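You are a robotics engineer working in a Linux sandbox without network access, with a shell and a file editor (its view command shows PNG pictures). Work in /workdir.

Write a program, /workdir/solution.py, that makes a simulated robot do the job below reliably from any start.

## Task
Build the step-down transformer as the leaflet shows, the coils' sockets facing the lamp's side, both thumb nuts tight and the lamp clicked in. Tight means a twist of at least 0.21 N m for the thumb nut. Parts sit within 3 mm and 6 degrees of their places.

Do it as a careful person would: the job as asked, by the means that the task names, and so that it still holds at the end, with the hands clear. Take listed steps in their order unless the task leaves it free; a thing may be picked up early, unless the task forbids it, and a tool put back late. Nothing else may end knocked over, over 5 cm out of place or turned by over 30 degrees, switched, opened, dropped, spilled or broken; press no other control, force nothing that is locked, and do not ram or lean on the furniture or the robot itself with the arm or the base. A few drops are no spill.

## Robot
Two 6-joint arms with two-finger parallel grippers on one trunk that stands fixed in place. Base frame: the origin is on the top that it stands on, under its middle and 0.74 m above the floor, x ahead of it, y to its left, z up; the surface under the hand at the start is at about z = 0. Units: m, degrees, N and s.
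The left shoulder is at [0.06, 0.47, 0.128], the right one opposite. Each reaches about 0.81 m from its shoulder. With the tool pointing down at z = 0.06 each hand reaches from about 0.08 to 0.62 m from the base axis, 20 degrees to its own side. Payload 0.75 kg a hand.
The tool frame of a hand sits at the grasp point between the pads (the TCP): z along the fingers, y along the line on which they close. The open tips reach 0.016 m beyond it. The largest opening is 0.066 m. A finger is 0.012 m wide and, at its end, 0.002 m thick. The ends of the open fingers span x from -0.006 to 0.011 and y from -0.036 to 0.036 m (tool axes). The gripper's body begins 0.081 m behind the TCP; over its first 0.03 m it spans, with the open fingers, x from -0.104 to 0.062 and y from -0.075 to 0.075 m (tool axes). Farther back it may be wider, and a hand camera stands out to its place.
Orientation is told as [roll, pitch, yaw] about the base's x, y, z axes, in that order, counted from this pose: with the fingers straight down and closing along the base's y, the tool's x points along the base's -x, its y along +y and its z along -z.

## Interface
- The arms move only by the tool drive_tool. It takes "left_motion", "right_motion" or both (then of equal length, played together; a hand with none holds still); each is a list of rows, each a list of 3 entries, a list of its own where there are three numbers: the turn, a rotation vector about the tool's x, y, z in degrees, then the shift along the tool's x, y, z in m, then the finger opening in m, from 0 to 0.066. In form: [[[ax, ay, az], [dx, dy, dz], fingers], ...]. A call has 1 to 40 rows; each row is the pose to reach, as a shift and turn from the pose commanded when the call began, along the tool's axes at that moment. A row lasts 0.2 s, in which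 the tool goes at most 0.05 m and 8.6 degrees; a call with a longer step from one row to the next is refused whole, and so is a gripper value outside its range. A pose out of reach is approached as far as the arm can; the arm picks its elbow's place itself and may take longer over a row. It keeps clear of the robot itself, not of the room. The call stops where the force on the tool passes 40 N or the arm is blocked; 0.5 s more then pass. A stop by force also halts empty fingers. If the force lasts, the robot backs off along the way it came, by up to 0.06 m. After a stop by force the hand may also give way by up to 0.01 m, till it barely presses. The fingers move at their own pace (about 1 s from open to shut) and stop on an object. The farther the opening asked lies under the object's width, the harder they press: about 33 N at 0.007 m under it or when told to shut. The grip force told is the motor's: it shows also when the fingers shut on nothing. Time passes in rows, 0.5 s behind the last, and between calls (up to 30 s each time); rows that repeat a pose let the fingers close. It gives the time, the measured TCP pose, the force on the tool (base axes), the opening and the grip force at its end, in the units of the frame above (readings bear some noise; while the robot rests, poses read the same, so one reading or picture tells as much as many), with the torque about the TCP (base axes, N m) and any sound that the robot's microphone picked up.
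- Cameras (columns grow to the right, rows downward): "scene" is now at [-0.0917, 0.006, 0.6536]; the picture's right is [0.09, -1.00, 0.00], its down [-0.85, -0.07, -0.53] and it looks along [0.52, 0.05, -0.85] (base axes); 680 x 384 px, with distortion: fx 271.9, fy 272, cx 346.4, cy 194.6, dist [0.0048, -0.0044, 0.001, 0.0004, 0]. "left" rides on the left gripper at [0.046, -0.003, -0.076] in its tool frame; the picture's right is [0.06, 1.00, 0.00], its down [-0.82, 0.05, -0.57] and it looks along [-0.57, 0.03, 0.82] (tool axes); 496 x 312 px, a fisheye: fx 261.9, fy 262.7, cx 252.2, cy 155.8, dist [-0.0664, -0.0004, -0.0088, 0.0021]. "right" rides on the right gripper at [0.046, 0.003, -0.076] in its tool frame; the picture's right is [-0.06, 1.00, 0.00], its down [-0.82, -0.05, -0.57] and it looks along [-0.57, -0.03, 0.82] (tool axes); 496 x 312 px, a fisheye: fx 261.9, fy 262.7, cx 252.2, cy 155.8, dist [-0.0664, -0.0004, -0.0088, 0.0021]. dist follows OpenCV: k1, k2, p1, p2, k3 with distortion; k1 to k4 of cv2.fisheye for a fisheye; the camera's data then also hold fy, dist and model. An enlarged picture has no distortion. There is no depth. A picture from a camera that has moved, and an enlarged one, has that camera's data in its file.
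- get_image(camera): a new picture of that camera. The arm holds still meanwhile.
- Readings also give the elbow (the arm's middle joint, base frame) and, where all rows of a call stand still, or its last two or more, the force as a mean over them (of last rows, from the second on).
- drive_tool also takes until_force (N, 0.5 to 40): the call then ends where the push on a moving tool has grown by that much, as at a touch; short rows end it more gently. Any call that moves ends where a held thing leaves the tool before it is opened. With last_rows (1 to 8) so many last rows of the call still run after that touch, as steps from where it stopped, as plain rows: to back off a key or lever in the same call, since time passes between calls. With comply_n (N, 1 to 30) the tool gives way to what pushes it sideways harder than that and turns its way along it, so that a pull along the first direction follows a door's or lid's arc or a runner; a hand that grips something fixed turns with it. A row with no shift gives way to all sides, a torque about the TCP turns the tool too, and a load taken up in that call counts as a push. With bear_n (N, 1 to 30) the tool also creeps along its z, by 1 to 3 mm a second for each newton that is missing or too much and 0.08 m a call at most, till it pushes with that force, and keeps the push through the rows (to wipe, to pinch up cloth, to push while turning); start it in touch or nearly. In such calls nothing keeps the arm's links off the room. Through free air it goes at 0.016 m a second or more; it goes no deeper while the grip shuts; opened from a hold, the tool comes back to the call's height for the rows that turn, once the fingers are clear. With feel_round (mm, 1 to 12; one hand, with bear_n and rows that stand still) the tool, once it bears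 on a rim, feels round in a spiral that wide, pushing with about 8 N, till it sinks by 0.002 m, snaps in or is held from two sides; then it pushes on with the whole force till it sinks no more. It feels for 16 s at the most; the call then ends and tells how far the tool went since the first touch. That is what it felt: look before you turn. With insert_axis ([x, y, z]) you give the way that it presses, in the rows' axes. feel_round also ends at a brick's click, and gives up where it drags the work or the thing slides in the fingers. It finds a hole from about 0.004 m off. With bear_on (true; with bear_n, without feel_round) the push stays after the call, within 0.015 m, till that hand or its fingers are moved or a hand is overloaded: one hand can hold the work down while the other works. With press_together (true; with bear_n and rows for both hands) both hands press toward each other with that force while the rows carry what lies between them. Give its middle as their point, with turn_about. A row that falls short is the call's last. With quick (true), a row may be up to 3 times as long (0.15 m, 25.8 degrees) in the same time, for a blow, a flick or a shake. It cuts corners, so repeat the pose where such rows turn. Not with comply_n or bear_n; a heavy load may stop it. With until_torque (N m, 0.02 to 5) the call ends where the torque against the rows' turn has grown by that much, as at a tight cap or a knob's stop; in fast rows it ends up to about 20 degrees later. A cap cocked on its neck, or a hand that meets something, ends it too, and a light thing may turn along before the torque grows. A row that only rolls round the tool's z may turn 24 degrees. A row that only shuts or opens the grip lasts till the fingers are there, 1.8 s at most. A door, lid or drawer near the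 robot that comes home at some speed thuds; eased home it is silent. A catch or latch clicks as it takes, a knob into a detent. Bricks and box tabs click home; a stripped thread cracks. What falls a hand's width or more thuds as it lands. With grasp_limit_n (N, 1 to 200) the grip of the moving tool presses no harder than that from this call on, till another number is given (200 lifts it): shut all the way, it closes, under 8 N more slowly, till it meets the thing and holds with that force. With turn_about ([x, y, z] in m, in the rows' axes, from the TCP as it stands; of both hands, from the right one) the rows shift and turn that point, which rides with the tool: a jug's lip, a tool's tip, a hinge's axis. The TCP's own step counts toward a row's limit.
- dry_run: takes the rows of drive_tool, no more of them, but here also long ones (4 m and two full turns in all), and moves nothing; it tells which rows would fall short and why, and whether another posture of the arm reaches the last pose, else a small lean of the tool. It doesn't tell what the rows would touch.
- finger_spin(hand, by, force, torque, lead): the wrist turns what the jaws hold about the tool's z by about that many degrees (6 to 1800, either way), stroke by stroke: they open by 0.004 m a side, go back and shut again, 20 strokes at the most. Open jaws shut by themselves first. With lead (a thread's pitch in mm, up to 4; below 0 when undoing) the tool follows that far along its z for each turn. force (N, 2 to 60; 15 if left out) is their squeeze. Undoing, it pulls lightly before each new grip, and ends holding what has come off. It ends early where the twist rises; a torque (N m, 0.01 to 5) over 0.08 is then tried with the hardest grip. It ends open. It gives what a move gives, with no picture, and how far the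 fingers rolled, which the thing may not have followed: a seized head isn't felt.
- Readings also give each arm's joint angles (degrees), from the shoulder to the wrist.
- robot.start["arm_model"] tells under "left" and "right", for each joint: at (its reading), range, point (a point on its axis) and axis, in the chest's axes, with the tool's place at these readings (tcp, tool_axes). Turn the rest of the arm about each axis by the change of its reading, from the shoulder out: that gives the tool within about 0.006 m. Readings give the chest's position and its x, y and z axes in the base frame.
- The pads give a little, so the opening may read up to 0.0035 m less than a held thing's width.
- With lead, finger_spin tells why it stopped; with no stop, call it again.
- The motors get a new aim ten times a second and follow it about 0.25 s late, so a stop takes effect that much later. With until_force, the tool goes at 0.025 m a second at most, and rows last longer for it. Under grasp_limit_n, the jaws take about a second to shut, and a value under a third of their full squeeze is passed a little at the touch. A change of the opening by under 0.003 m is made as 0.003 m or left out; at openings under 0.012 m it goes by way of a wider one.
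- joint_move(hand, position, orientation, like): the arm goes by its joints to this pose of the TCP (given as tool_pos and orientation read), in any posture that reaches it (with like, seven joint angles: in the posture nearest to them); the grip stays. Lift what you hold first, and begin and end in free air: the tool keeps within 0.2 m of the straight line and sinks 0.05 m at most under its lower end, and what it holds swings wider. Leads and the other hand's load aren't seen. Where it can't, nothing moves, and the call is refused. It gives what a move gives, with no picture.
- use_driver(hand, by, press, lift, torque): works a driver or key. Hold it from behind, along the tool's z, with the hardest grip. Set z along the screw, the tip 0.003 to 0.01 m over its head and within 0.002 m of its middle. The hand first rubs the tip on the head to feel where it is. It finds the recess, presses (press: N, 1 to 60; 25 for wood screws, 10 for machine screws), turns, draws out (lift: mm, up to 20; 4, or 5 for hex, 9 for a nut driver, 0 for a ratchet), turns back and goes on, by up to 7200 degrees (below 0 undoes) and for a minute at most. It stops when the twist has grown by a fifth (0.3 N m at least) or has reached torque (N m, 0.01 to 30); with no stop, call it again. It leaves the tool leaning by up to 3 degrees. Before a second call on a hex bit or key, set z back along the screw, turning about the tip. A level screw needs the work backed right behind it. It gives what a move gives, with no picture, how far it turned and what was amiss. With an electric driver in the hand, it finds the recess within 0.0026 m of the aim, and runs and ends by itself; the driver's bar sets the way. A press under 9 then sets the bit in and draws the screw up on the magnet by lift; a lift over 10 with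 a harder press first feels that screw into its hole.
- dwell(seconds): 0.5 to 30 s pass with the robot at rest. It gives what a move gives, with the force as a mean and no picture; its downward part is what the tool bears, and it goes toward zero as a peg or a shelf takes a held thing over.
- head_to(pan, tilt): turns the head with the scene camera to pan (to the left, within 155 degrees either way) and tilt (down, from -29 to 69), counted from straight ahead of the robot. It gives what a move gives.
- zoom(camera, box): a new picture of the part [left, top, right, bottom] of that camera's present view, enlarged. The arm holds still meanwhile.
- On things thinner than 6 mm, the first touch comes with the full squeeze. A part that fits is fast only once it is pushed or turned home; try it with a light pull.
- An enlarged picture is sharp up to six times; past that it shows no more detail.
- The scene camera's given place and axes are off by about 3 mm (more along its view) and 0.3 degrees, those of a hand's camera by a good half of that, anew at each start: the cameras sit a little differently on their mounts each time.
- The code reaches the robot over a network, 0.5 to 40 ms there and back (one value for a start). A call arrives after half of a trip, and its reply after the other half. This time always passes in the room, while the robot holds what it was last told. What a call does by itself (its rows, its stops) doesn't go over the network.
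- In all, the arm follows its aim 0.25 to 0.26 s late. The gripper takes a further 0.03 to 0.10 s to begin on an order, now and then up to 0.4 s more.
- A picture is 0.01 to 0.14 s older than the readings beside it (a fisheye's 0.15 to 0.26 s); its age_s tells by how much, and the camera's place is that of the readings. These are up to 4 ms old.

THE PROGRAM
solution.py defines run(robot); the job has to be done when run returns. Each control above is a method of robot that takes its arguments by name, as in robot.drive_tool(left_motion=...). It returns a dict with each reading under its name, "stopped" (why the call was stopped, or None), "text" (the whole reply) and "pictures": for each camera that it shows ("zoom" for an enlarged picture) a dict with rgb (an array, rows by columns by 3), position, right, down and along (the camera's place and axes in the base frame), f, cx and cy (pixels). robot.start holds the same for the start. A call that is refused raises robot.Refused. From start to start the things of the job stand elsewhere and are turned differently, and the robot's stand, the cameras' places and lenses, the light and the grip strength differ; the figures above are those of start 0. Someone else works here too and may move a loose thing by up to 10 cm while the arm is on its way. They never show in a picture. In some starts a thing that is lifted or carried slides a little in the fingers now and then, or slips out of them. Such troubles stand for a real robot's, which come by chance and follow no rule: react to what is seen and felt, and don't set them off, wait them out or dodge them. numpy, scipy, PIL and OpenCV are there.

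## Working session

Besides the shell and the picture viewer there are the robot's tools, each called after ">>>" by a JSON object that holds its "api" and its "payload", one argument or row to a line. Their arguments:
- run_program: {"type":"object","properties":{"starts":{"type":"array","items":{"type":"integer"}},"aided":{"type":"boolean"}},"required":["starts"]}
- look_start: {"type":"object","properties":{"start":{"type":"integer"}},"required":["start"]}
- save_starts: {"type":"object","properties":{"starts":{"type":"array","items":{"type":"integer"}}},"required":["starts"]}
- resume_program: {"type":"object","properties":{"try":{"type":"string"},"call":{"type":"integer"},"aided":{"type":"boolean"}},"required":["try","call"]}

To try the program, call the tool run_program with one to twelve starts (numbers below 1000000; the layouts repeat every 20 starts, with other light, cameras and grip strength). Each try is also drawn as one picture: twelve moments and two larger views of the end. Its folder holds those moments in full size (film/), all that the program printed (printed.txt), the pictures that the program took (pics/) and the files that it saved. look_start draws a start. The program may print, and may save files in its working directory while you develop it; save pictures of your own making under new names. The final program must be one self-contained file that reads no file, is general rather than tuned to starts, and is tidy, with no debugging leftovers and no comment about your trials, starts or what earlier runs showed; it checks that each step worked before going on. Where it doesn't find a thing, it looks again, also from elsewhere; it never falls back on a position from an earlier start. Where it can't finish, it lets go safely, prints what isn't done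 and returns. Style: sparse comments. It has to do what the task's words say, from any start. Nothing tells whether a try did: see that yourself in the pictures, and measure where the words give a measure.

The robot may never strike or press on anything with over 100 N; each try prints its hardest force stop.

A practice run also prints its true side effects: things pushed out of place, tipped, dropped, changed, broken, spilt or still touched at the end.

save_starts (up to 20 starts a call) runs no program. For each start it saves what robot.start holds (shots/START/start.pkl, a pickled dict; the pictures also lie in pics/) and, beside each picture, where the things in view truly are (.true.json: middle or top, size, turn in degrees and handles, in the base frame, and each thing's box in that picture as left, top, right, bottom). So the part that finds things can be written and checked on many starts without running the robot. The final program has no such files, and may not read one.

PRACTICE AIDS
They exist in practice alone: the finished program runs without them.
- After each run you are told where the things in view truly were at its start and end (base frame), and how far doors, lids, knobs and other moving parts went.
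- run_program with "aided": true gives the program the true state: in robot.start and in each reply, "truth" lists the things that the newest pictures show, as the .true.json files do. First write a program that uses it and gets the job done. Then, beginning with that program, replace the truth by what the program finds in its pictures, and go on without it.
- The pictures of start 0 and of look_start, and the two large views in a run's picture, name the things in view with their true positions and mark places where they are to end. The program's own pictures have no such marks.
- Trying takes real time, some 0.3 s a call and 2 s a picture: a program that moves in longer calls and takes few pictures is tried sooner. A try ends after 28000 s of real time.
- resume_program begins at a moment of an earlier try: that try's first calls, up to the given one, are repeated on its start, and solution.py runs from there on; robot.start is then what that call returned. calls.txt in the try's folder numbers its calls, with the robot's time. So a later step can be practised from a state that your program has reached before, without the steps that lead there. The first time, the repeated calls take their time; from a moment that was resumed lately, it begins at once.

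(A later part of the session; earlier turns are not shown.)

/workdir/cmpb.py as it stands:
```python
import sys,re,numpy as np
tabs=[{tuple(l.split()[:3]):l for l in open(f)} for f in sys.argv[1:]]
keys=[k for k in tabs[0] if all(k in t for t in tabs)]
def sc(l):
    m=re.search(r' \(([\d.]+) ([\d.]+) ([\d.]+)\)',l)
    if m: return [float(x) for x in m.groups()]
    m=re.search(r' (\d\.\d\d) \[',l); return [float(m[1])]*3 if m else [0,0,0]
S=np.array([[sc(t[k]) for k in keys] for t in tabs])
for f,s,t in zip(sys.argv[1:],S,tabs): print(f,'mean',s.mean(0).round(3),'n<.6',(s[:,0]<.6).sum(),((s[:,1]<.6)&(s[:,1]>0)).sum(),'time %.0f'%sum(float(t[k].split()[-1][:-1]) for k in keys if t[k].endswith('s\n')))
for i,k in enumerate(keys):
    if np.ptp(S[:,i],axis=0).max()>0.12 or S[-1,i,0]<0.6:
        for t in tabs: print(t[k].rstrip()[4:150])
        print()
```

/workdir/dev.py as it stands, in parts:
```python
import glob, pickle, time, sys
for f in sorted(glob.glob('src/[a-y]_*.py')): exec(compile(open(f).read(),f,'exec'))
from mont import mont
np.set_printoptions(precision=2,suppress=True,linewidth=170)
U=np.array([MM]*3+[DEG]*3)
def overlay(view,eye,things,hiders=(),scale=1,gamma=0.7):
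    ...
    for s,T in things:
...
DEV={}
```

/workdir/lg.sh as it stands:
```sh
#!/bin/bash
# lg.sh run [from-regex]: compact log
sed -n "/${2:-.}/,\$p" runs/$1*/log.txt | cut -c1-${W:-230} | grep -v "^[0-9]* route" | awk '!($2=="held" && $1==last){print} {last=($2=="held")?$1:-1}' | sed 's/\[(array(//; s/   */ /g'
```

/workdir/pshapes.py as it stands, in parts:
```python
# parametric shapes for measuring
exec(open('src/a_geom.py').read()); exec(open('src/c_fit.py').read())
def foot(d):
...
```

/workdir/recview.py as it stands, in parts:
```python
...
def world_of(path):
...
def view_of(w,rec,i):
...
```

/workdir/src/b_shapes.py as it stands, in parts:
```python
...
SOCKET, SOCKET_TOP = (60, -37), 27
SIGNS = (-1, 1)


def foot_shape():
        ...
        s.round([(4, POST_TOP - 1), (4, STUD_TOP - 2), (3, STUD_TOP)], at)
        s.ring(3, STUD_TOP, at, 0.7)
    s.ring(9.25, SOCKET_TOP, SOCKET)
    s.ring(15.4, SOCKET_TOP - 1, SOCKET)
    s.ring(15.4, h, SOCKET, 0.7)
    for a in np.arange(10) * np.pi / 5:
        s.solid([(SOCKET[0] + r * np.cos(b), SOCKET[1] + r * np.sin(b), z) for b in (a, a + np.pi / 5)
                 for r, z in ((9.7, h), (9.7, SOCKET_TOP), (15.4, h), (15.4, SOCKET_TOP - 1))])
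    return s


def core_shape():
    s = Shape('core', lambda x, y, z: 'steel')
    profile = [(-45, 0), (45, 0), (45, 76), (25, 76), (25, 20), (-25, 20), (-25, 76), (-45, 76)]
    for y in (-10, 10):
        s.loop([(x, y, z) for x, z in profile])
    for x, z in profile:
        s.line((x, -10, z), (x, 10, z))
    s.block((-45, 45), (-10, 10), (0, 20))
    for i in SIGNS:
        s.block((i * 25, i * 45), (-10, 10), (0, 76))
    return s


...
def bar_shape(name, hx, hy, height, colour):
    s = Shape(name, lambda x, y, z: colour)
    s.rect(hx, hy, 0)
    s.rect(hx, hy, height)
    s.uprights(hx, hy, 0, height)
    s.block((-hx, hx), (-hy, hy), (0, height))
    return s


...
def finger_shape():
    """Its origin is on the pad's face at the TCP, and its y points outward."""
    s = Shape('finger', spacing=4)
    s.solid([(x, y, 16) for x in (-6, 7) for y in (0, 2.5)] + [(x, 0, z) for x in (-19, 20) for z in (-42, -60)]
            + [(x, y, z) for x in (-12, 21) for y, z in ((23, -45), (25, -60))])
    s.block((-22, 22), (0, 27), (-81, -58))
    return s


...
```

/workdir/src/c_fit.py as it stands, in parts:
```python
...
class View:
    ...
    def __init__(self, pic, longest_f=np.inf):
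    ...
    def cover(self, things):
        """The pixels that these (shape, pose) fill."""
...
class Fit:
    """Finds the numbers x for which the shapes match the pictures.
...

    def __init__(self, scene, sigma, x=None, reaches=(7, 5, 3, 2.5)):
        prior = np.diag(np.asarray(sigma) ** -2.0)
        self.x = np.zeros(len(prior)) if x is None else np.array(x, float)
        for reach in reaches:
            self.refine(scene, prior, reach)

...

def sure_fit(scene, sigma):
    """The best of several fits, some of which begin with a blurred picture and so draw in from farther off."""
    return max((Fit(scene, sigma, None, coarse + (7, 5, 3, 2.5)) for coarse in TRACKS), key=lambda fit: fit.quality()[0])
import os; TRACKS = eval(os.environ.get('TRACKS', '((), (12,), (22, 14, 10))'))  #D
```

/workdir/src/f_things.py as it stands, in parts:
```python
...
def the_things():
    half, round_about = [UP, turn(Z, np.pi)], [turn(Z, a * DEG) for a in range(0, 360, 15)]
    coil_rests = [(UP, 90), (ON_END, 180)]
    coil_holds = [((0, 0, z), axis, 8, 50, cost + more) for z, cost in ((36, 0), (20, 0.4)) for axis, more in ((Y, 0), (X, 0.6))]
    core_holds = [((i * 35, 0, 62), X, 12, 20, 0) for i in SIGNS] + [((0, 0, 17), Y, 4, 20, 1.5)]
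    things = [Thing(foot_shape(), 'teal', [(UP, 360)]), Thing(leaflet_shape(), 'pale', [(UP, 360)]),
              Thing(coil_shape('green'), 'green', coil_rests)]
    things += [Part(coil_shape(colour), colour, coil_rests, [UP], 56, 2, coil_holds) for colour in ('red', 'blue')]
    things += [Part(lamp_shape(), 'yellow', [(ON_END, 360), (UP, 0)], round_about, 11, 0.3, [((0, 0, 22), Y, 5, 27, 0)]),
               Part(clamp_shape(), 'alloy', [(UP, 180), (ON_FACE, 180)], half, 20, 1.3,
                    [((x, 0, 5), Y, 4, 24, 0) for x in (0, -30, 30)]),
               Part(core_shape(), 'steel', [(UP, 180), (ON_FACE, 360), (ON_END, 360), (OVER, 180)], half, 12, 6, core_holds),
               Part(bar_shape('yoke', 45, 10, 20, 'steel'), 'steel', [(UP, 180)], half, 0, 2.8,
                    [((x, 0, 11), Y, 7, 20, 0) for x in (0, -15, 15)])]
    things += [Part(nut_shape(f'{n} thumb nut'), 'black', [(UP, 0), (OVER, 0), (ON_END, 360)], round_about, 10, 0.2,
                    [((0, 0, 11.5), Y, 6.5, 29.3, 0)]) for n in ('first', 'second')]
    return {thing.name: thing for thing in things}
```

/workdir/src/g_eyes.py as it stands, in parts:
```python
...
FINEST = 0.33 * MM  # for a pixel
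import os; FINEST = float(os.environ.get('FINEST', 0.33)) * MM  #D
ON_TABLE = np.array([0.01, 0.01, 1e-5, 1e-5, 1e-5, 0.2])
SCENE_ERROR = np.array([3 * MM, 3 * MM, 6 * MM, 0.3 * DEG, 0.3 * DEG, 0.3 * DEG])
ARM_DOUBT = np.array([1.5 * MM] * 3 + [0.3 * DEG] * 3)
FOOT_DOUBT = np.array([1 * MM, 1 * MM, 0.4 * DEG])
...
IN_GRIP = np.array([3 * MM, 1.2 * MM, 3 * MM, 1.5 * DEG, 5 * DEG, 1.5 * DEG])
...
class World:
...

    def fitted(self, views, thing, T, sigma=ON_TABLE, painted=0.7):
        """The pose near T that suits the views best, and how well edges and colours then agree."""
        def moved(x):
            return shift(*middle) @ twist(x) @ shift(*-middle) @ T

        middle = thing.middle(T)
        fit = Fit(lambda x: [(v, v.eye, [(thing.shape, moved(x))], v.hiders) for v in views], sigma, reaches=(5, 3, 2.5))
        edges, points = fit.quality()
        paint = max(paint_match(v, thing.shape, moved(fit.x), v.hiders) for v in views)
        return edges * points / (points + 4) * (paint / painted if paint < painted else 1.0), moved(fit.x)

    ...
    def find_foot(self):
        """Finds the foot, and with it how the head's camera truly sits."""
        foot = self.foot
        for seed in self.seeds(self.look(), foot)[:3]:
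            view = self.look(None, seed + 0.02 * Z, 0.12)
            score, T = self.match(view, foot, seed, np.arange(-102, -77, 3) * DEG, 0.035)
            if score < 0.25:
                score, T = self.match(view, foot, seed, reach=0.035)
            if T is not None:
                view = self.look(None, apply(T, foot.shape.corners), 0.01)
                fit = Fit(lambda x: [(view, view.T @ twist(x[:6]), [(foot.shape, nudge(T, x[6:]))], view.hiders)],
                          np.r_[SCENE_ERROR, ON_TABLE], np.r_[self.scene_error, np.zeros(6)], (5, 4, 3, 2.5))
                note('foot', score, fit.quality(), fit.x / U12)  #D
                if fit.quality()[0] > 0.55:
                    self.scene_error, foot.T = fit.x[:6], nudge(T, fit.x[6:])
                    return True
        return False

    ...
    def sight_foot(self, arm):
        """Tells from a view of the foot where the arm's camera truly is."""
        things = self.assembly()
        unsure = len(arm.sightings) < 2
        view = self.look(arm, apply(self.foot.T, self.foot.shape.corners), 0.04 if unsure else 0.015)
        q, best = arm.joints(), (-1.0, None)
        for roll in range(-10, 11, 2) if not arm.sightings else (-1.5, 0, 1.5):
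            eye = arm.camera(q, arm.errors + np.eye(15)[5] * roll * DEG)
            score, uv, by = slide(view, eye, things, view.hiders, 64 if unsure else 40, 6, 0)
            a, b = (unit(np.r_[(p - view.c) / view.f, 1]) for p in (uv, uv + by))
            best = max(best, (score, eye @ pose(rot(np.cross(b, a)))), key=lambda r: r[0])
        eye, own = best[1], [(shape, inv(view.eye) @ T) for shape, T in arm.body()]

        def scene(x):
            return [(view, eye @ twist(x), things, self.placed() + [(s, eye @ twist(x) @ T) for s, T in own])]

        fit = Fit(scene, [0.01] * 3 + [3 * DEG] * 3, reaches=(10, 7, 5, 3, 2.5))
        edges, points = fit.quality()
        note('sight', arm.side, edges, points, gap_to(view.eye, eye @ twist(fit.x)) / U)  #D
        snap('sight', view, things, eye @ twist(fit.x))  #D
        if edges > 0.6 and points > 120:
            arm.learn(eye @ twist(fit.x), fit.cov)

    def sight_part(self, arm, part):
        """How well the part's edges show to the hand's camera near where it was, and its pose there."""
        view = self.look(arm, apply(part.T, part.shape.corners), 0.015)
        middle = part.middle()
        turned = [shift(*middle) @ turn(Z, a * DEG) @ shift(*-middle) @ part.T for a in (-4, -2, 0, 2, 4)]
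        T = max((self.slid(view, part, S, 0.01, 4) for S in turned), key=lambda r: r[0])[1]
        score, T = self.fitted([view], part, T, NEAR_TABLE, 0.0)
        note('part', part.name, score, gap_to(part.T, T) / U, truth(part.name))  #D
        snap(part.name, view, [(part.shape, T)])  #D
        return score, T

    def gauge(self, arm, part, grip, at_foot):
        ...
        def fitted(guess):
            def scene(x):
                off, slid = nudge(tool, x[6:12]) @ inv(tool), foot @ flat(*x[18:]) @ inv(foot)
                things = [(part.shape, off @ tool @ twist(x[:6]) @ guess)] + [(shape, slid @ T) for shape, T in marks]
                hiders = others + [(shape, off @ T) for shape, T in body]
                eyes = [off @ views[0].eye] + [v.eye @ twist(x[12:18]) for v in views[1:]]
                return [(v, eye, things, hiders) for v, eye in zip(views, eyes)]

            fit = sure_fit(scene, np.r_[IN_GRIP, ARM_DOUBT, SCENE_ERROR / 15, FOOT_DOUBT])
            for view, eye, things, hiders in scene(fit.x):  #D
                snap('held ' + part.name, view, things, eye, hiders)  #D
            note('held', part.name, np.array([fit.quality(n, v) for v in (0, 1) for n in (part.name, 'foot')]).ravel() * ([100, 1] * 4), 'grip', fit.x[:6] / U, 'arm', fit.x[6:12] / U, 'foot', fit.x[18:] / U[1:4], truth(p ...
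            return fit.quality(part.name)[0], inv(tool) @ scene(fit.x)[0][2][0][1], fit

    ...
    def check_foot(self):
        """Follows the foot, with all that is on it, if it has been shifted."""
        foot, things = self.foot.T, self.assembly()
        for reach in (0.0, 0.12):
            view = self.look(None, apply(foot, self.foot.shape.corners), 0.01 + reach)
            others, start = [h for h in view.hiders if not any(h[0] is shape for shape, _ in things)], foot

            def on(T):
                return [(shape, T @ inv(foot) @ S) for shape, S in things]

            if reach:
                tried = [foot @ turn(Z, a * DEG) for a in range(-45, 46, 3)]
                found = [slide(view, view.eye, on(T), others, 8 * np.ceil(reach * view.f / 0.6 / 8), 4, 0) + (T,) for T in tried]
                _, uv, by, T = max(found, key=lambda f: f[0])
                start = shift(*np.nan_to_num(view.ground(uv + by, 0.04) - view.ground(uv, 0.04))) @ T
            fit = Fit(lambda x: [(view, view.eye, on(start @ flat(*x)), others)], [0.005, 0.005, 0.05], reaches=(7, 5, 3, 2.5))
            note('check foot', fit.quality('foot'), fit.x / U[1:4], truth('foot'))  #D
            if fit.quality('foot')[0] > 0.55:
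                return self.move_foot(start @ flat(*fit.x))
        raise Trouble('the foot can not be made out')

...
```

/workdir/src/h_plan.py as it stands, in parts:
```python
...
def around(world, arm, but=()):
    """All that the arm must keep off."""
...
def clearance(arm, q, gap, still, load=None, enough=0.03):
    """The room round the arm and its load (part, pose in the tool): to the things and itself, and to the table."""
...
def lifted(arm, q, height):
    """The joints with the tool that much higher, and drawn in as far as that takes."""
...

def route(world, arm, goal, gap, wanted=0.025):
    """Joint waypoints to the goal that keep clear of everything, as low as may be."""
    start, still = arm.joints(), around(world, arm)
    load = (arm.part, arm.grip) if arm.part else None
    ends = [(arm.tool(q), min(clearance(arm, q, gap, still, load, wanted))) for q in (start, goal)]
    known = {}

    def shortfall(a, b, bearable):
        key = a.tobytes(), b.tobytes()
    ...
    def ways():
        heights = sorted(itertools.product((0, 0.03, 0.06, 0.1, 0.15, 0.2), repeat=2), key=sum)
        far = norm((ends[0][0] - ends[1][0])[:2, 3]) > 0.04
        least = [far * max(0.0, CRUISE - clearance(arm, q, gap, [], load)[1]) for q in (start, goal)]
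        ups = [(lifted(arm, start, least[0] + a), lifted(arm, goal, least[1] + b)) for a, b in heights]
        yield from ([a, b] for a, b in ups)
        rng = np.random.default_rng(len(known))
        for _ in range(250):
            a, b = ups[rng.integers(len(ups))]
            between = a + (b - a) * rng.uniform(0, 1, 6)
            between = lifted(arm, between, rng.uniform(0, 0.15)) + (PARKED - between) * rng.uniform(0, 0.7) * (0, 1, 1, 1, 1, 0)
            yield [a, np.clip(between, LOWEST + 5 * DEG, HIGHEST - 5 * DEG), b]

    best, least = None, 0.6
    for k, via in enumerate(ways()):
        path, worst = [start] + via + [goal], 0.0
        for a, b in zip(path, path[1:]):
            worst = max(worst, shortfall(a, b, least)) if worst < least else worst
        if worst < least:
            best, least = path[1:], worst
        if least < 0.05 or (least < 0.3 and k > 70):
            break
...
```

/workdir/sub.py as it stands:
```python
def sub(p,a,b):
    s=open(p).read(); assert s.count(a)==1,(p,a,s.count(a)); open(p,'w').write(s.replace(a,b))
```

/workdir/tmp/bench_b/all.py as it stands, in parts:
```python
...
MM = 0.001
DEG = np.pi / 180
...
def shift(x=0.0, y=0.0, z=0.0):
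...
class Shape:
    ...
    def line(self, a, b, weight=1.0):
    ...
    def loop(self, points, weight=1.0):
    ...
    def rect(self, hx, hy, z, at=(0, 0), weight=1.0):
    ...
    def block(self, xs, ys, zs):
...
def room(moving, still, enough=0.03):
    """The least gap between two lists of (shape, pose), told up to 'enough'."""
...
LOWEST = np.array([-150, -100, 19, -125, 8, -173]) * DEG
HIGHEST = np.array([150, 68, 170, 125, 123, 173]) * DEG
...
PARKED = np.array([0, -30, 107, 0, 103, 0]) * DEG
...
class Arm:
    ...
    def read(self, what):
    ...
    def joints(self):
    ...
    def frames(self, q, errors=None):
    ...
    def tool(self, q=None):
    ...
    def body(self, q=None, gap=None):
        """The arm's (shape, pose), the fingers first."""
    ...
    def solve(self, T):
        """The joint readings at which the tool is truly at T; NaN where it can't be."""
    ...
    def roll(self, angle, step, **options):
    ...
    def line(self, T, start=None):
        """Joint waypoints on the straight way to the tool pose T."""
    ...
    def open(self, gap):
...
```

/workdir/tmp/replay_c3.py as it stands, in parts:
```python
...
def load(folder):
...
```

```bash
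cd /workdir && python3 - <<'E'
from sub import sub
s=open('src/c_fit.py').read(); s=s[:s.index('\n\ndef sure_fit')]; open('src/c_fit.py','w').write(s)
sub('src/c_fit.py','''    def __init__(self, scene, sigma, x=None, reaches=(7, 5, 3, 2.5)):
        prior = np.diag(np.asarray(sigma) ** -2.0)
        self.x = np.zeros(len(prior)) if x is None else np.array(x, float)
        for reach in reaches:
''','''    def __init__(self, scene, sigma, pixels_off, x=None):
        prior = np.diag(np.asarray(sigma) ** -2.0)
        self.x = np.zeros(len(prior)) if x is None else np.array(x, float)
        for reach in (r for r in (16, 11, 7, 5, 3, 2.5) if r <= pixels_off):
''')
sub('src/g_eyes.py','sure_fit(scene, np.r_[IN_GRIP, ARM_DOUBT, SCENE_ERROR / 15, FOOT_DOUBT])','Fit(scene, np.r_[IN_GRIP, ARM_DOUBT, SCENE_ERROR / 15, FOOT_DOUBT], 16)')
sub('src/g_eyes.py','sigma=ON_TABLE, painted=0.7):','sigma=ON_TABLE, painted=0.7, pixels_off=5):')
sub('src/g_eyes.py','sigma, reaches=(5, 3, 2.5))','sigma, pixels_off)')
sub('src/g_eyes.py','np.r_[SCENE_ERROR, ON_TABLE], np.r_[self.scene_error, np.zeros(6)], (5, 4, 3, 2.5))','np.r_[SCENE_ERROR, ON_TABLE], 7, np.r_[self.scene_error, np.zeros(6)])')
sub('src/g_eyes.py','[3 * DEG] * 3, reaches=(10, 7, 5, 3, 2.5))','[3 * DEG] * 3, 11)')
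sub('src/g_eyes.py','[0.005, 0.005, 0.05], reaches=(7, 5, 3, 2.5))','[0.005, 0.005, 0.05], 11)')
sub('src/g_eyes.py','NEAR_TABLE, 0.0)','NEAR_TABLE, 0.0, PX)')
sub('src/g_eyes.py',"import os; FINEST","import os; PX = float(os.environ.get('PX', 11)); FINEST")
E
r(){ PX=$2 ./py bench.py $1 sight_part . runs/024* > tmp/b$1.txt; }
(r a 5; r c 16) & r b 11; wait; python3 cmpb.py tmp/b{a,b,c}.txt | head -60;  SNAP=1 ./py bench.py a sight_part,sight_held "start6 lamp 427|start4 core 66|start2 core 59|start4 yoke 172" runs/024*; python3 mont.py tmp/m.png 4 0.9 tmp/bench_a/s00[1-4]*.jpg $(ls tmp/bench_a/s*.jpg | tail -2)
```

```text
tmp/ba.txt mean [0.761 0.761 0.761] n<.6 2 1 time 6
tmp/bb.txt mean [0.762 0.762 0.762] n<.6 2 1 time 6
tmp/bc.txt mean [0.762 0.762 0.762] n<.6 2 1 time 6
start2 176 part clamp bar 0.04 [-3.9 -9.1 0 0 0 -4.6] 0.1s
start2 176 part clamp bar 0.04 [-3.9 -9.1 0 0 0 -4.6] 0.1s
start2 176 part clamp bar 0.04 [-3.9 -9.1 0 0 0 -4.6] 0.1s

start6 162 part yoke 0.00 [-1.4 4.7 0 0 0 0] 0.1s
start6 162 part yoke 0.00 [-1.4 4.7 0 0 0 0] 0.1s
start6 162 part yoke 0.00 [-1.4 4.7 0 0 0 0] 0.1s

024_start2 59 part core 0.61 [1 0.1 0.6 0.2 0.3 0.1] 0.2s
024_start4 66 held core (0.56 0.00 0.56) [0.1 0 0.2 -0.2 -0.1 0] drift [0 0 0] False 0.9s
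024_start4 172 part yoke 0.62 [4.4 -1 -0.5 0.1 0 -0.5] 0.1s
024_start6 427 part lamp 0.81 [0 -0.5 -0.6 0 0.1 0.2] 0.1s
```

View /workdir/tmp/m.png

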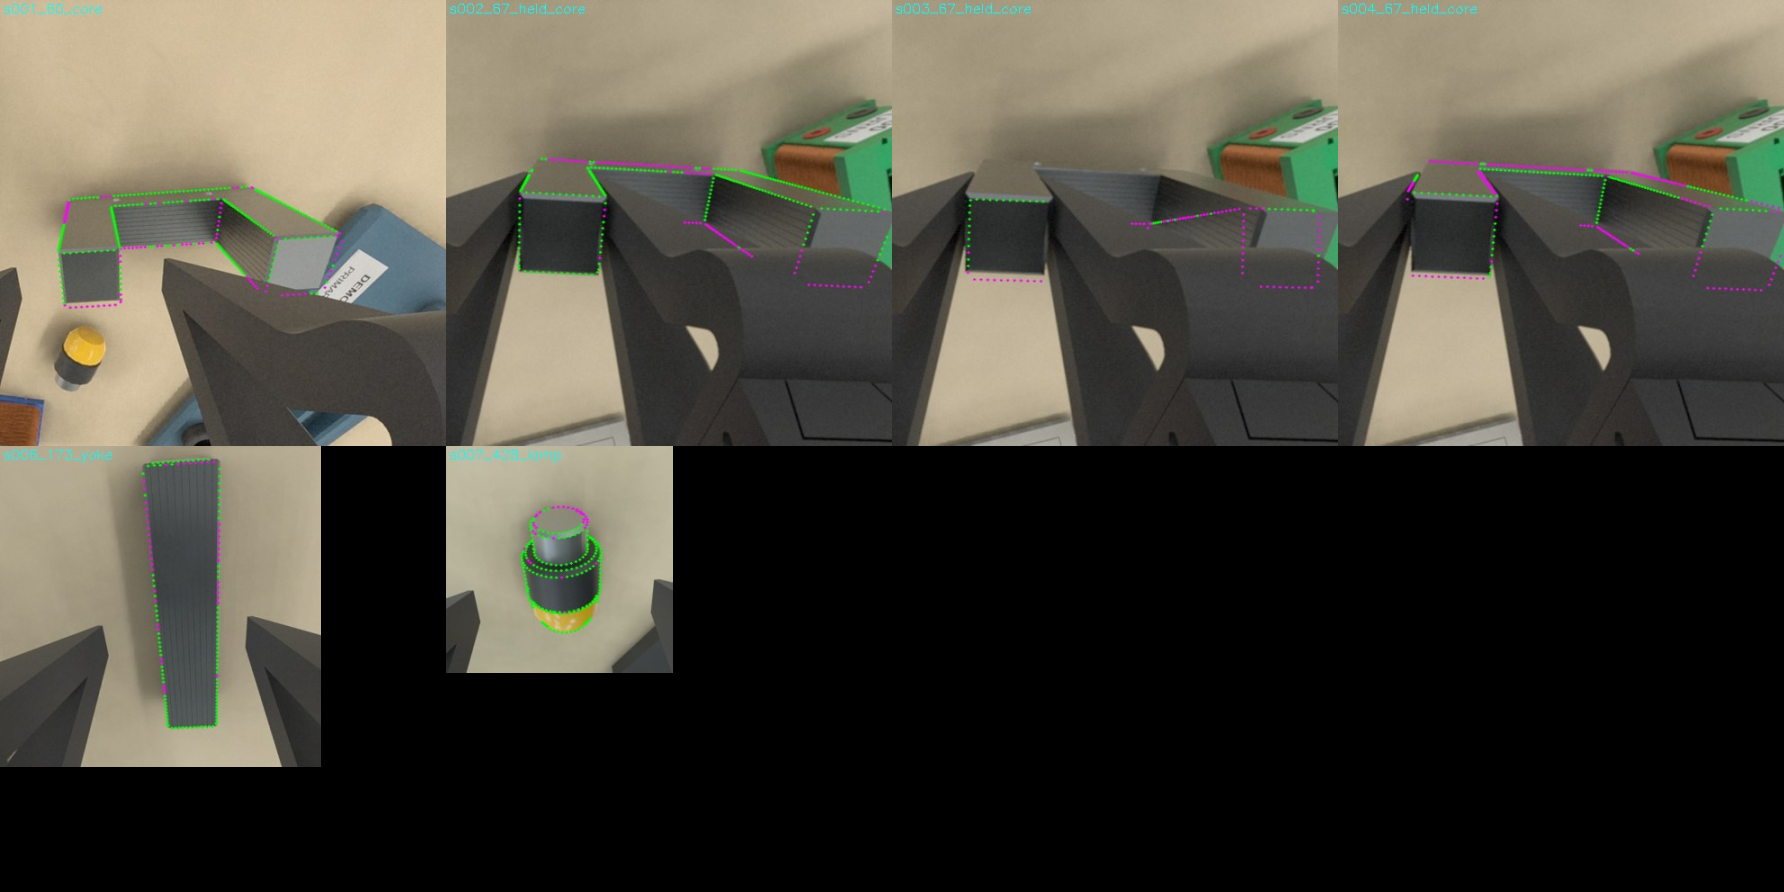

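```bash
cd /workdir && cat > m16.py <<'E'
from recview import *
ims=[]
for f,st,i in (('024_start4','state_67',67),('024_start4','state_179',179),('024_start2','state_65',60)):
    rec=load('runs/'+f); st=sorted(glob.glob('runs/%s/state_*.pkl'%f),key=lambda p:abs(int(p.split('_')[-1][:-4])-i))[0]; w=world_of(st)
    while rec[i][0]!='zoom': i-=1
    v=view_of(w,rec,i); arm=w.arms[rec[i][1]['camera']=='right']
    im=(255*(v.rgb[:,:,::-1]/255.)**0.55).astype('u1'); im=cv2.resize(im,None,fx=1.4,fy=1.4,interpolation=cv2.INTER_CUBIC)
    m=cv2.resize(v.cover(arm.body()),im.shape[1::-1]); cs,_=cv2.findContours(m,cv2.RETR_LIST,cv2.CHAIN_APPROX_NONE); cv2.drawContours(im,cs,-1,(0,255,0),1); ims.append(im)
cv2.imwrite('tmp/m.png',np.hstack(ims))
E
FINEST=0.001 ./py m16.py
```

```text
(no output)
```

View /workdir/tmp/m.png

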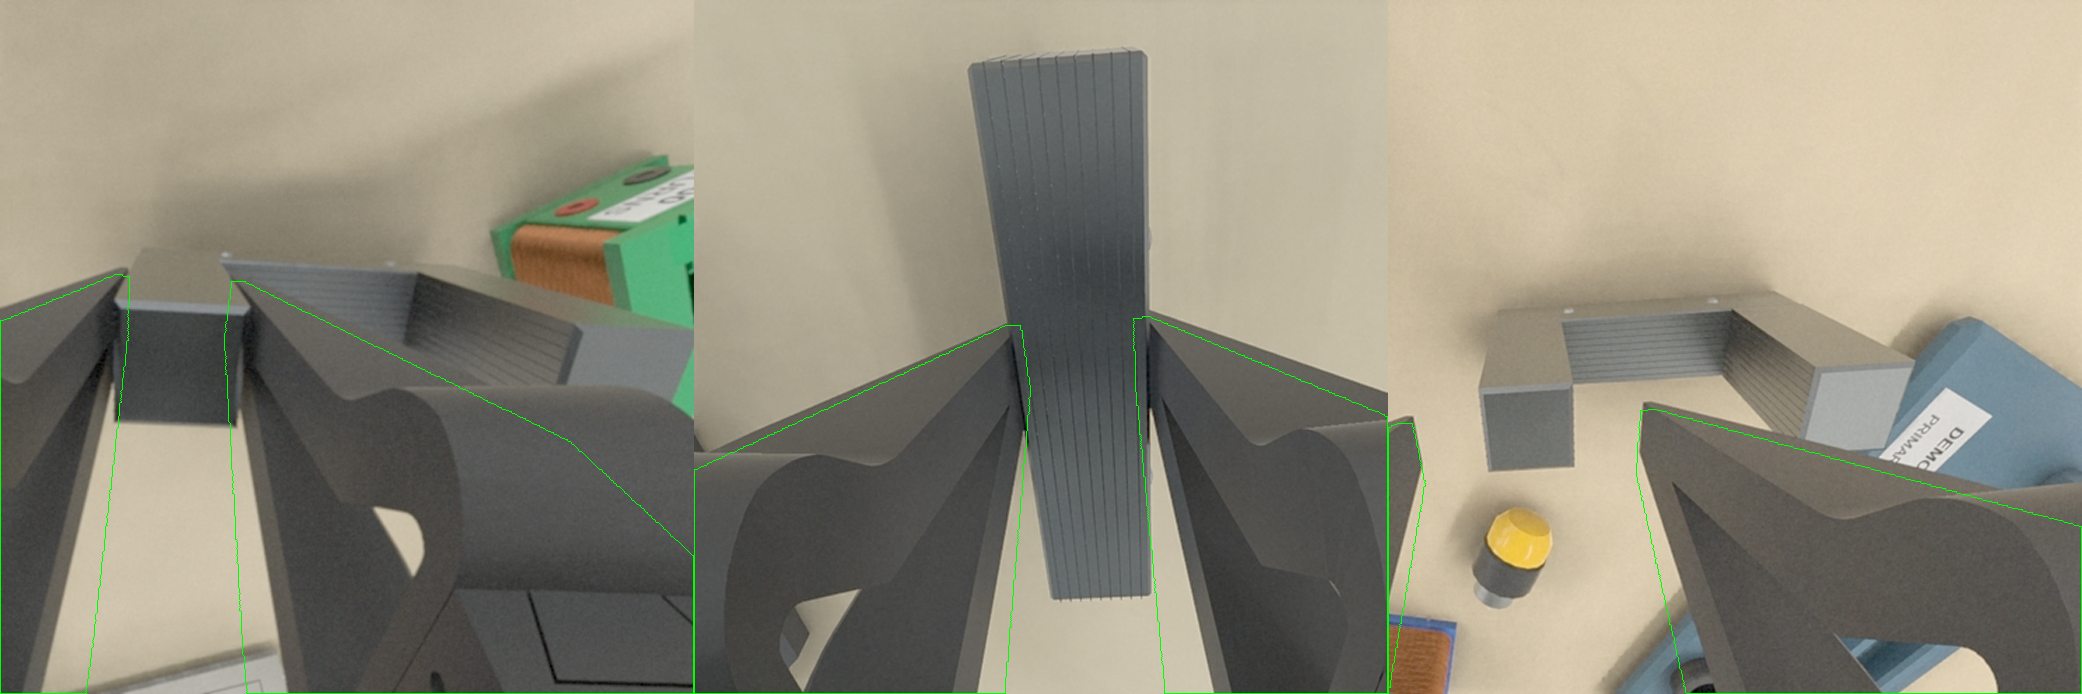

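```bash
cd /workdir && python3 - <<'E'
from sub import sub
sub('src/b_shapes.py','''    profile = [(-45, 0), (45, 0), (45, 76), (25, 76), (25, 20), (-25, 20), (-25, 76), (-45, 76)]
    for y in (-10, 10):
        s.loop([(x, y, z) for x, z in profile])
    for x, z in profile:
        s.line((x, -10, z), (x, 10, z))
''','''    half = [(45 - BEVEL, BEVEL), (45 - BEVEL, 76 - BEVEL), (25 + BEVEL, 76 - BEVEL), (25 + BEVEL, 20 - BEVEL)]
    profile, y = half + [(-x, z) for x, z in half[::-1]], 10 - BEVEL
    for i in SIGNS:
        s.loop([(x, i * y, z) for x, z in profile])
    for x, z in profile:
        s.line((x, -y, z), (x, y, z))
''')
sub('src/b_shapes.py','''    s.block((-45, 45), (-10, 10), (0, 20))
    for i in SIGNS:
        s.block((i * 25, i * 45), (-10, 10), (0, 76))
''','''    s.block((BEVEL - 45, 45 - BEVEL), (-y, y), (0, 20 - BEVEL))
    for i in SIGNS:
        s.block((i * (25 + BEVEL), i * (45 - BEVEL)), (-y, y), (0, 76 - BEVEL))
''')
sub('src/b_shapes.py','''    s.rect(hx, hy, 0)
    s.rect(hx, hy, height)
''','''    hx, hy, height = hx - BEVEL, hy - BEVEL, height - BEVEL
    s.rect(hx, hy, 0)
    s.rect(hx, hy, height)
''')
sub('src/b_shapes.py','''SIGNS = (-1, 1)
''','''SIGNS, BEVEL = (-1, 1), 0.3
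import os; BEVEL = float(os.environ.get('BEVEL', 0.3))  #D
''')
sub('src/b_shapes.py',"s.block((-22, 22), (0, 27), (-81, -58))","s.block((-22, 22), (0, 27), (-81, -58))\n    s.block((0, 22), (20, 33), (-81, -50))")
sub('src/b_shapes.py',"[(x, i * y, z) for x, z in profile])\n    for x","[(x, i * y, z) for x, z in profile])\n    for x")
sub('src/b_shapes.py',"half = [(45 - BEVEL, BEVEL),","half = [(45 - BEVEL, 0),")
E
FINEST=0.001 ./py m16.py; r(){ BEVEL=$2 ./py bench.py $1 sight_part,sight_held,sight_seated "core|yoke|clamp" runs/024* > tmp/b$1.txt; }
(r a 0; r c 0.45) & r b 0.25; wait; for n in core yoke clamp; do for t in a b c; do grep $n tmp/b$t.txt > tmp/x$t.txt; done; python3 cmpb.py tmp/x{a,b,c}.txt | head -3; done
```

```text
tmp/xa.txt mean [0.777 0.624 0.778] n<.6 1 0 time 22
tmp/xb.txt mean [0.738 0.612 0.748] n<.6 1 0 time 22
tmp/xc.txt mean [0.633 0.592 0.703] n<.6 6 1 time 29
tmp/xa.txt mean [0.775 0.642 0.729] n<.6 1 0 time 16
tmp/xb.txt mean [0.81  0.652 0.745] n<.6 1 0 time 11
tmp/xc.txt mean [0.765 0.649 0.719] n<.6 1 0 time 10
tmp/xa.txt mean [0.836 0.648 0.771] n<.6 1 1 time 7
tmp/xb.txt mean [0.833 0.649 0.771] n<.6 1 1 time 8
tmp/xc.txt mean [0.801 0.641 0.753] n<.6 1 1 time 10
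```

View /workdir/tmp/m.png

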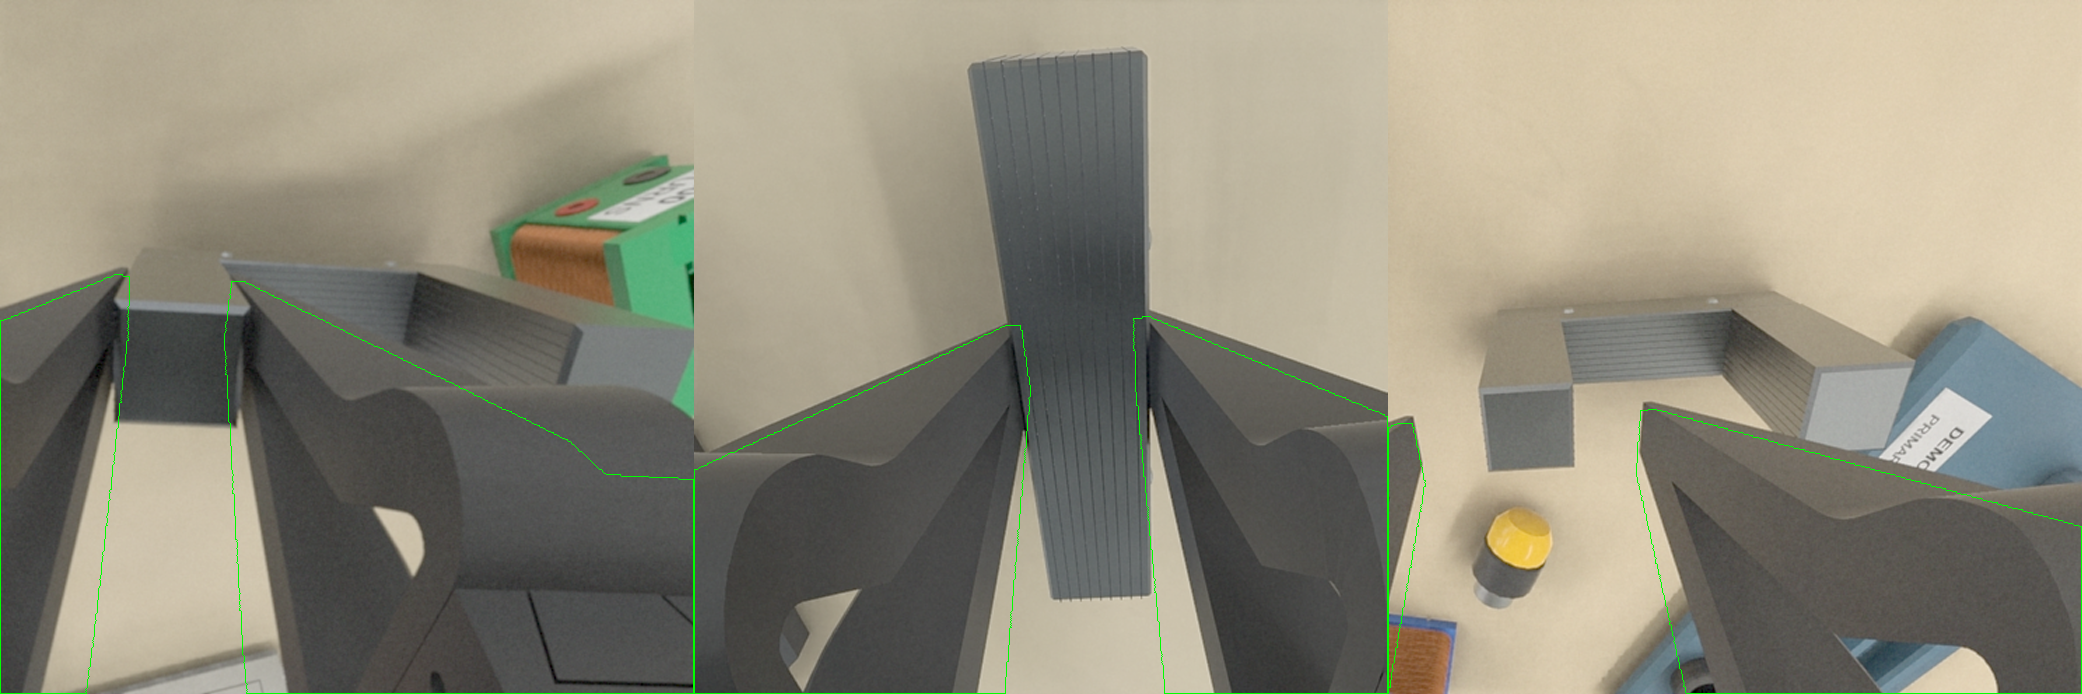

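```bash
cd /workdir && python3 - <<'E'
from sub import sub
s=open('src/b_shapes.py').read()
a=s.index("    half = [(45 - BEVEL"); b=s.index("    return s",a)
s=s[:a]+'''    half = [(45, 0), (45, 75.5), (25, 75.5), (25, 20)]
    profile = half + [(-x, z) for x, z in half[::-1]]
    for y in (-10, 10):
        s.loop([(x, y, z) for x, z in profile])
    for x, z in profile:
        s.line((x, -10, z), (x, 10, z))
    s.block((-45, 45), (-10, 10), (0, 20))
    for i in SIGNS:
        s.block((i * 25, i * 45), (-10, 10), (0, 75.5))
'''+s[b:]
open('src/b_shapes.py','w').write(s)
sub('src/b_shapes.py',"    hx, hy, height = hx - BEVEL, hy - BEVEL, height - BEVEL\n","")
sub('src/b_shapes.py',"SIGNS, BEVEL = (-1, 1), 0.3\nimport os; BEVEL = float(os.environ.get('BEVEL', 0.3))  #D\n","SIGNS = (-1, 1)\n")
sub('src/b_shapes.py',"s.block((0, 22), (20, 33), (-81, -50))","s.block((0, 25), (20, 33), (-81, -52))")
sub('src/f_things.py',"bar_shape('yoke', 45, 10, 20, 'steel')","bar_shape('yoke', 44.8, 9.8, 19.8, 'steel')")
sub('src/g_eyes.py',"import os; PX = float(os.environ.get('PX', 11)); FINEST = float(os.environ.get('FINEST', 0.33)) * MM  #D\n","")
sub('src/g_eyes.py',"0.0, PX)","0.0, 11)")
E
./py m16.py; ./py bench.py a sight_part,sight_held,sight_seated "core|yoke|clamp" runs/024* > tmp/ba.txt; for n in core yoke clamp; do grep $n tmp/ba.txt > tmp/xa.txt;  python3 cmpb.py tmp/xa.txt | head -8; done; W=220 ./lg.sh 024_start3 "PLAN red" | head -20; grep -n "route" runs/024_start6/log.txt | tail -22 | head -8; W=250 ./lg.sh 024_start6 "PLAN second" | head -24
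```

```text
tmp/xa.txt mean [0.775 0.601 0.77 ] n<.6 2 1 time 23
start2 59 part core 0.57 [1 0.2 1.1 0.2 0.3 0.1] 0.1s

start4 66 held core (0.56 0.00 0.56) [0.3 0 -0.4 -0.1 0 0.1] drift [0 0 0] False 0.8s

tmp/xa.txt mean [0.814 0.643 0.743] n<.6 1 0 time 8
start6 162 part yoke 0.00 [-1.6 4.5 0 0 0 0] 0.1s

tmp/xa.txt mean [0.835 0.649 0.774] n<.6 1 1 time 7
start2 176 part clamp bar 0.04 [-3.9 -9.1 0 0 0 -4.6] 0.1s

98 PLAN red coil True 1.05 left g24 at[ 0. 0. 44.] y[0. 1. 0.] z[ 0. 0. -1.] | c1.0 gap66 p[127.7 332.6 -0. ] q[-63 -29 155 -3 54 94] | c0.0 gap66 p[363.3 84.9 36. ] q[-51 29 77 -3 74 38]
102 part red coil 0.93 [-0.3 -0.1 -0.8 0.1 -0.1 0] (([123 332 25] -158.00 0))
103 TROUBLE the left arm was stopped: out of reach
103 CHECKPOINT trouble t=146 real=118
109 check foot (0.84 1081.21) [0 0 0] ()
111 confirm red coil 0.86 [0 0 0 0 0 0] (([123 332 25] -158.00 0))
112 confirm blue coil 0.84 [0 0 0 0 0 0] (([231 -153 25] 152.00 0))
113 confirm lamp 0.77 [0.1 0 0 0 0 -0.2] (([402 -110 14] -39.00 90))
114 confirm second thumb nut 0.83 [0 -0.1 0 0 0 0] (([376 -171 9] 48.00 0) ([371 -302 9] 10.00 0))
114 PLAN red coil True 1.05 left g24 at[ 0. 0. 44.] y[0. 1. 0.] z[ 0. 0. -1.] | c1.0 gap66 p[127.7 332.6 -0. ] q[-63 -29 155 -3 54 94] | c0.0 gap66 p[363.2 84.9 36. ] q[-51 29 77 -3 74 38]
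116 TROUBLE the left arm was stopped: out of reach
116 CHECKPOINT trouble t=164 real=129
120 check foot (0.84 1081.21) [0 0 0] ()
122 confirm red coil 0.86 [0 0 0 0 0 0] (([123 332 25] -158.00 0))
123 confirm blue coil 0.84 [0 0 0 0 0 0] (([231 -153 25] 152.00 0))
124 confirm lamp 0.77 [-0.1 0 0 0 0 0.2] (([402 -110 14] -39.00 90))
125 confirm second thumb nut 0.83 [0 -0.1 0 0 0 0] (([376 -171 9] 48.00 0) ([371 -302 9] 10.00 0))
125 PLAN red coil True 1.05 left g24 at[ 0. 0. 44.] y[0. 1. 0.] z[ 0. 0. -1.] | c1.0 gap66 p[127.7 332.6 -0. ] q[-63 -29 155 -3 54 94] | c0.0 gap66 p[363.2 84.9 36. ] q[-51 29 77 -3 74 38]
127 TROUBLE the left arm was stopped: out of reach
127 CHECKPOINT trouble t=179 real=138
212:224 route 0 0.00 19.54 25.00
219:230 route 0 0.00 25.00 17.00
226:238 route 2 0.00 20.50 17.82
230:245 route 0 0.00 15.18 25.00
235:251 route 0 0.00 25.00 13.16
245:261 route 1 0.00 12.13 22.00
283:321 route 0 0.00 17.68 25.00
289:325 route 71 0.30 25.00 15.65
325 PLAN second thumb nut False 3.00 right g23 at[-2.5 0. 20.7] y[ 0. -1. 0.] z[ 0.3 0. -1. ] | c0.2 gap51 p[ 360.9 -257.3 -0. ] q[ 27 16 113 18 53 86] | c0.1 gap51 p[ 140. -180. 0.] q[ 83 2 133 -22 43 -94]
329 part second thumb nut 0.77 [0.3 0.1 -1.1 0.2 0 4] (([160 82 131] -166.00 0) ([365 -252 9] -82.00 0))
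330 settle [-1.7 1.5 -5.2 -0.1 0.4 0]
331 settle [-0.7 0.6 -0.1 0.1 0.1 -0.1]
332 closed 28.10 32.60 [0 0.2 -1 -0.1 0.1 -0.4]
334 held second thumb nut [83.9 224.3 0 0 0 0 0 0] grip [-0.1 0 -0.1 0.1 -0.3 0] arm [0 0 0 0 0 0] foot [0 0 0] (([160 82 131] -166.00 0) ([365 -253 30] -82.00 0))
334 suits [5 2.6 5 13.6 5 24.6 5 31.5]
334 TROUBLE no free way for the right arm
334 CHECKPOINT trouble t=501 real=417
335 suits [5 2.6 5 13.6 5 24.6 5 31.5]
335 suits [5 2.6 5 13.6 5 24.6 5 31.5]
338 held second thumb nut [83.2 224.3 0 0 0 0 0 0] grip [0 0 0 0 0 0] arm [0 0 0 0 0 0] foot [0 0 0] (([160 82 131] -166.00 0) ([144 -175 32] -82.00 0))
338 suits [5 2.6 5 13.6 5 24.6 5 31.5]
339 settle [-0.3 0.3 -0.1 0 0.2 0.3]
344 check foot (0.80 705.68) [0 0.1 0] ()
346 confirm second thumb nut 0.83 [0.1 1.2 0 0 0 0] (([160 82 131] -166.00 0) ([144 -175 9] -82.00 0))
346 PLAN second thumb nut True 0.00 right g0 at[ 0. 0. 21.] y[ 0. -1. 0.] z[ 0. 0. -1.] | c0.0 gap51 p[ 140.1 -178.8 -0. ] q[ 73 5 127 -1 50 -144] | c0.0 gap51 p[156.6 -86.2 122. ] q[ 75 10 93 -1 78 -12]
351 part second thumb nut 0.75 [-0.2 -0.3 -1.4 0 -0.1 2] (([160 82 131] -166.00 0) ([144 -175 9] -82.00 0))
352 settle [0.1 -0.9 -5.3 -0.2 -0.2 0.4]
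353 settle [0 -0.3 -1.1 0 -0.2 -0.2]
354 closed 28.10 33.10 [0.8 -0.1 -0.4 -0.3 0 0.7]
356 held second thumb nut [78.1 220.5 0 0 0 0 0 0] grip [-0.1 0.1 -0.4 0.2 0 0] arm [0 0 0 0 0 0] foot [0 0 0] (([160 82 131] -166.00 0) ([144 -176 30] -81.00 0))
356 CHECKPOINT picked second thumb nut t=535 real=439
356 rolls -132.00 132.00
```

```bash
cd /workdir && python3 - <<'E'
from sub import sub
sub('src/h_plan.py','''        rng = np.random.default_rng(len(known))
        for _ in range(250):
            a, b = ups[rng.integers(len(ups))]
            between = a + (b - a) * rng.uniform(0, 1, 6)
            between = lifted(arm, between, rng.uniform(0, 0.15)) + (PARKED - between) * rng.uniform(0, 0.7) * (0, 1, 1, 1, 1, 0)
            yield [a, np.clip(between, LOWEST + 5 * DEG, HIGHEST - 5 * DEG), b]
''','''        for share, (a, b) in itertools.product((0.3, 0.6, 1.0), ups[:1] + ups[4:5] + ups[12:13]):
            yield [a, drawn_in(a, share), drawn_in(b, share), b]
        rng = np.random.default_rng(len(known))
        for _ in range(150):
            a, b = ups[rng.integers(len(ups))]
            between = [lifted(arm, a + (b - a) * t, rng.uniform(0, 0.15)) for t in np.sort(rng.uniform(0, 1, (2, 6)), axis=0)]
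            yield [a] + [drawn_in(q, rng.uniform(0, 0.8)) for q in between] + [b]
''')
sub('src/h_plan.py','''def route(''','''def drawn_in(q, share):
    """The joints that share of the way to the parked posture, with the same swing and roll."""
    return q + share * (PARKED - q) * (0, 1, 1, 1, 1, 0)


def route(''')
sub('src/h_plan.py','best, least = None, 0.6','best, least = None, 0.75')
E
cat > m17.py <<'E'
from recview import *
w=world_of('runs/024_start6/state_334.pkl'); arm=w.arms[1]
goal=np.array([83,2,133,-22,43,-94])*DEG; goal=arm.solve(shift(z=.022)@arm.tool(goal))
t=time.time(); r=route(w,arm,goal,.028); print(np.array(r)/DEG,time.time()-t)
q=arm.joints()
for s in np.linspace(0,1,11): print(np.array(clearance(arm,q+(goal-q)*s,.028,around(w,arm)))/MM,np.array(clearance(arm,q+(goal-q)*s,.028,[]))/MM)
E
./py m17.py
```

```text
   # route 194 0.67 6.34 20.17
[[  27.2     7.21  104.39   14.93   70.84   88.67]
 [  83.    -14.37   99.59  -14.75   90.9  -109.73]
 [  83.     -1.26  131.45  -20.27   47.52  -96.38]] 0.4438514709472656
[ 6.34 22.71] [30.   22.71]
[-11.39  20.33] [30.   20.33]
[ 4.21 19.13] [30.   19.13]
[-16.86  19.03] [30.   19.03]
[13.77 19.68] [30.   19.68]
[30.   20.38] [30.   20.38]
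[21.09 20.19] [30.   20.19]
[-6.55 20.23] [30.   20.23]
[17.61 20.96] [30.   20.96]
[ 3.32 22.58] [30.   22.58]
[20.17 25.11] [30.   25.11]
```

```bash
cd /workdir && cat >> m17.py <<'E'
names={id(t.shape):n for n,t in w.things.items()}
def why(q):
    fr=arm.frames(q); mv=arm.body(q,.028)+[(arm.part.shape,fr[-1]@arm.grip)]
    r=[(room([m],[s])/MM,i,s[0].name) for i,m in enumerate(mv) for s in around(w,arm)]
    return min(r)
for a,b in zip([q]+r,r):
    print([('%.0f %d %s'%why(a+(b-a)*s)) for s in np.linspace(0,1,8)])
print([('%.0f %d %s'%why(lifted(arm,q,h))) for h in (0,.02,.05,.1,.15)],[('%.0f %d %s'%why(drawn_in(q,h))) for h in (0,.1,.2,.3,.6,1)])
print(w.things['leaflet'].T[:3,3],arm.tool()[:3,3])
E
./py m17.py | tail -5; ls runs/024_start6/*.png runs/024_start6/film | head -20
```

```text
['2 6 shoulder', '3 6 shoulder', '3 6 shoulder', '4 6 shoulder', '4 6 shoulder', '5 6 shoulder', '5 6 shoulder', '6 6 shoulder']
['6 6 shoulder', '7 6 shoulder', '8 6 shoulder', '8 6 shoulder', '6 6 shoulder', '5 6 shoulder', '3 6 shoulder', '3 6 shoulder']
['3 6 shoulder', '3 6 shoulder', '4 6 shoulder', '5 6 shoulder', '6 6 shoulder', '6 6 shoulder', '7 6 shoulder', '8 6 shoulder']
['2 6 shoulder', '3 6 shoulder', '5 6 shoulder', '6 6 shoulder', '7 6 shoulder'] ['2 6 shoulder', '4 6 shoulder', '7 6 shoulder', '8 6 shoulder', '6 6 shoulder', '2 6 shoulder']
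[ 0.33  0.   -0.  ] [ 0.36 -0.26  0.04]
runs/024_start6/film.png

runs/024_start6/film:
00_0s.png
01_36s.png
02_61s.png
03_100s.png
04_128s.png
05_185s.png
06_235s.png
07_327s.png
08_415s.png
09_583s.png
10_681s.png
11_782s.png
```

```bash
cd /workdir && sed -i 's/mv=arm.body(q,.028)+/mv=arm.body(q,.028)[:-1]+/' m17.py && ./py m17.py | tail -5;  python3 mont.py tmp/m.png 2 1.3 runs/024_start6/film/08*.png runs/024_start6/film/11*.png
```

```text
['6 2 leaflet', '6 2 leaflet', '5 2 leaflet', '5 2 leaflet', '5 2 leaflet', '5 2 leaflet', '6 2 leaflet', '6 2 leaflet']
['6 2 leaflet', '30 0 arm', '30 0 arm', '30 0 arm', '30 0 arm', '30 0 arm', '30 0 arm', '30 0 arm']
['30 0 arm', '30 0 arm', '30 0 arm', '30 0 arm', '30 0 arm', '25 0 clamp bar', '20 0 clamp bar', '20 2 clamp bar']
['6 2 leaflet', '6 2 leaflet', '6 2 leaflet', '10 2 leaflet', '27 2 leaflet'] ['6 2 leaflet', '10 2 leaflet', '15 2 leaflet', '30 2 leaflet', '30 0 arm', '30 0 arm']
[ 0.33  0.   -0.  ] [ 0.36 -0.26  0.04]
```

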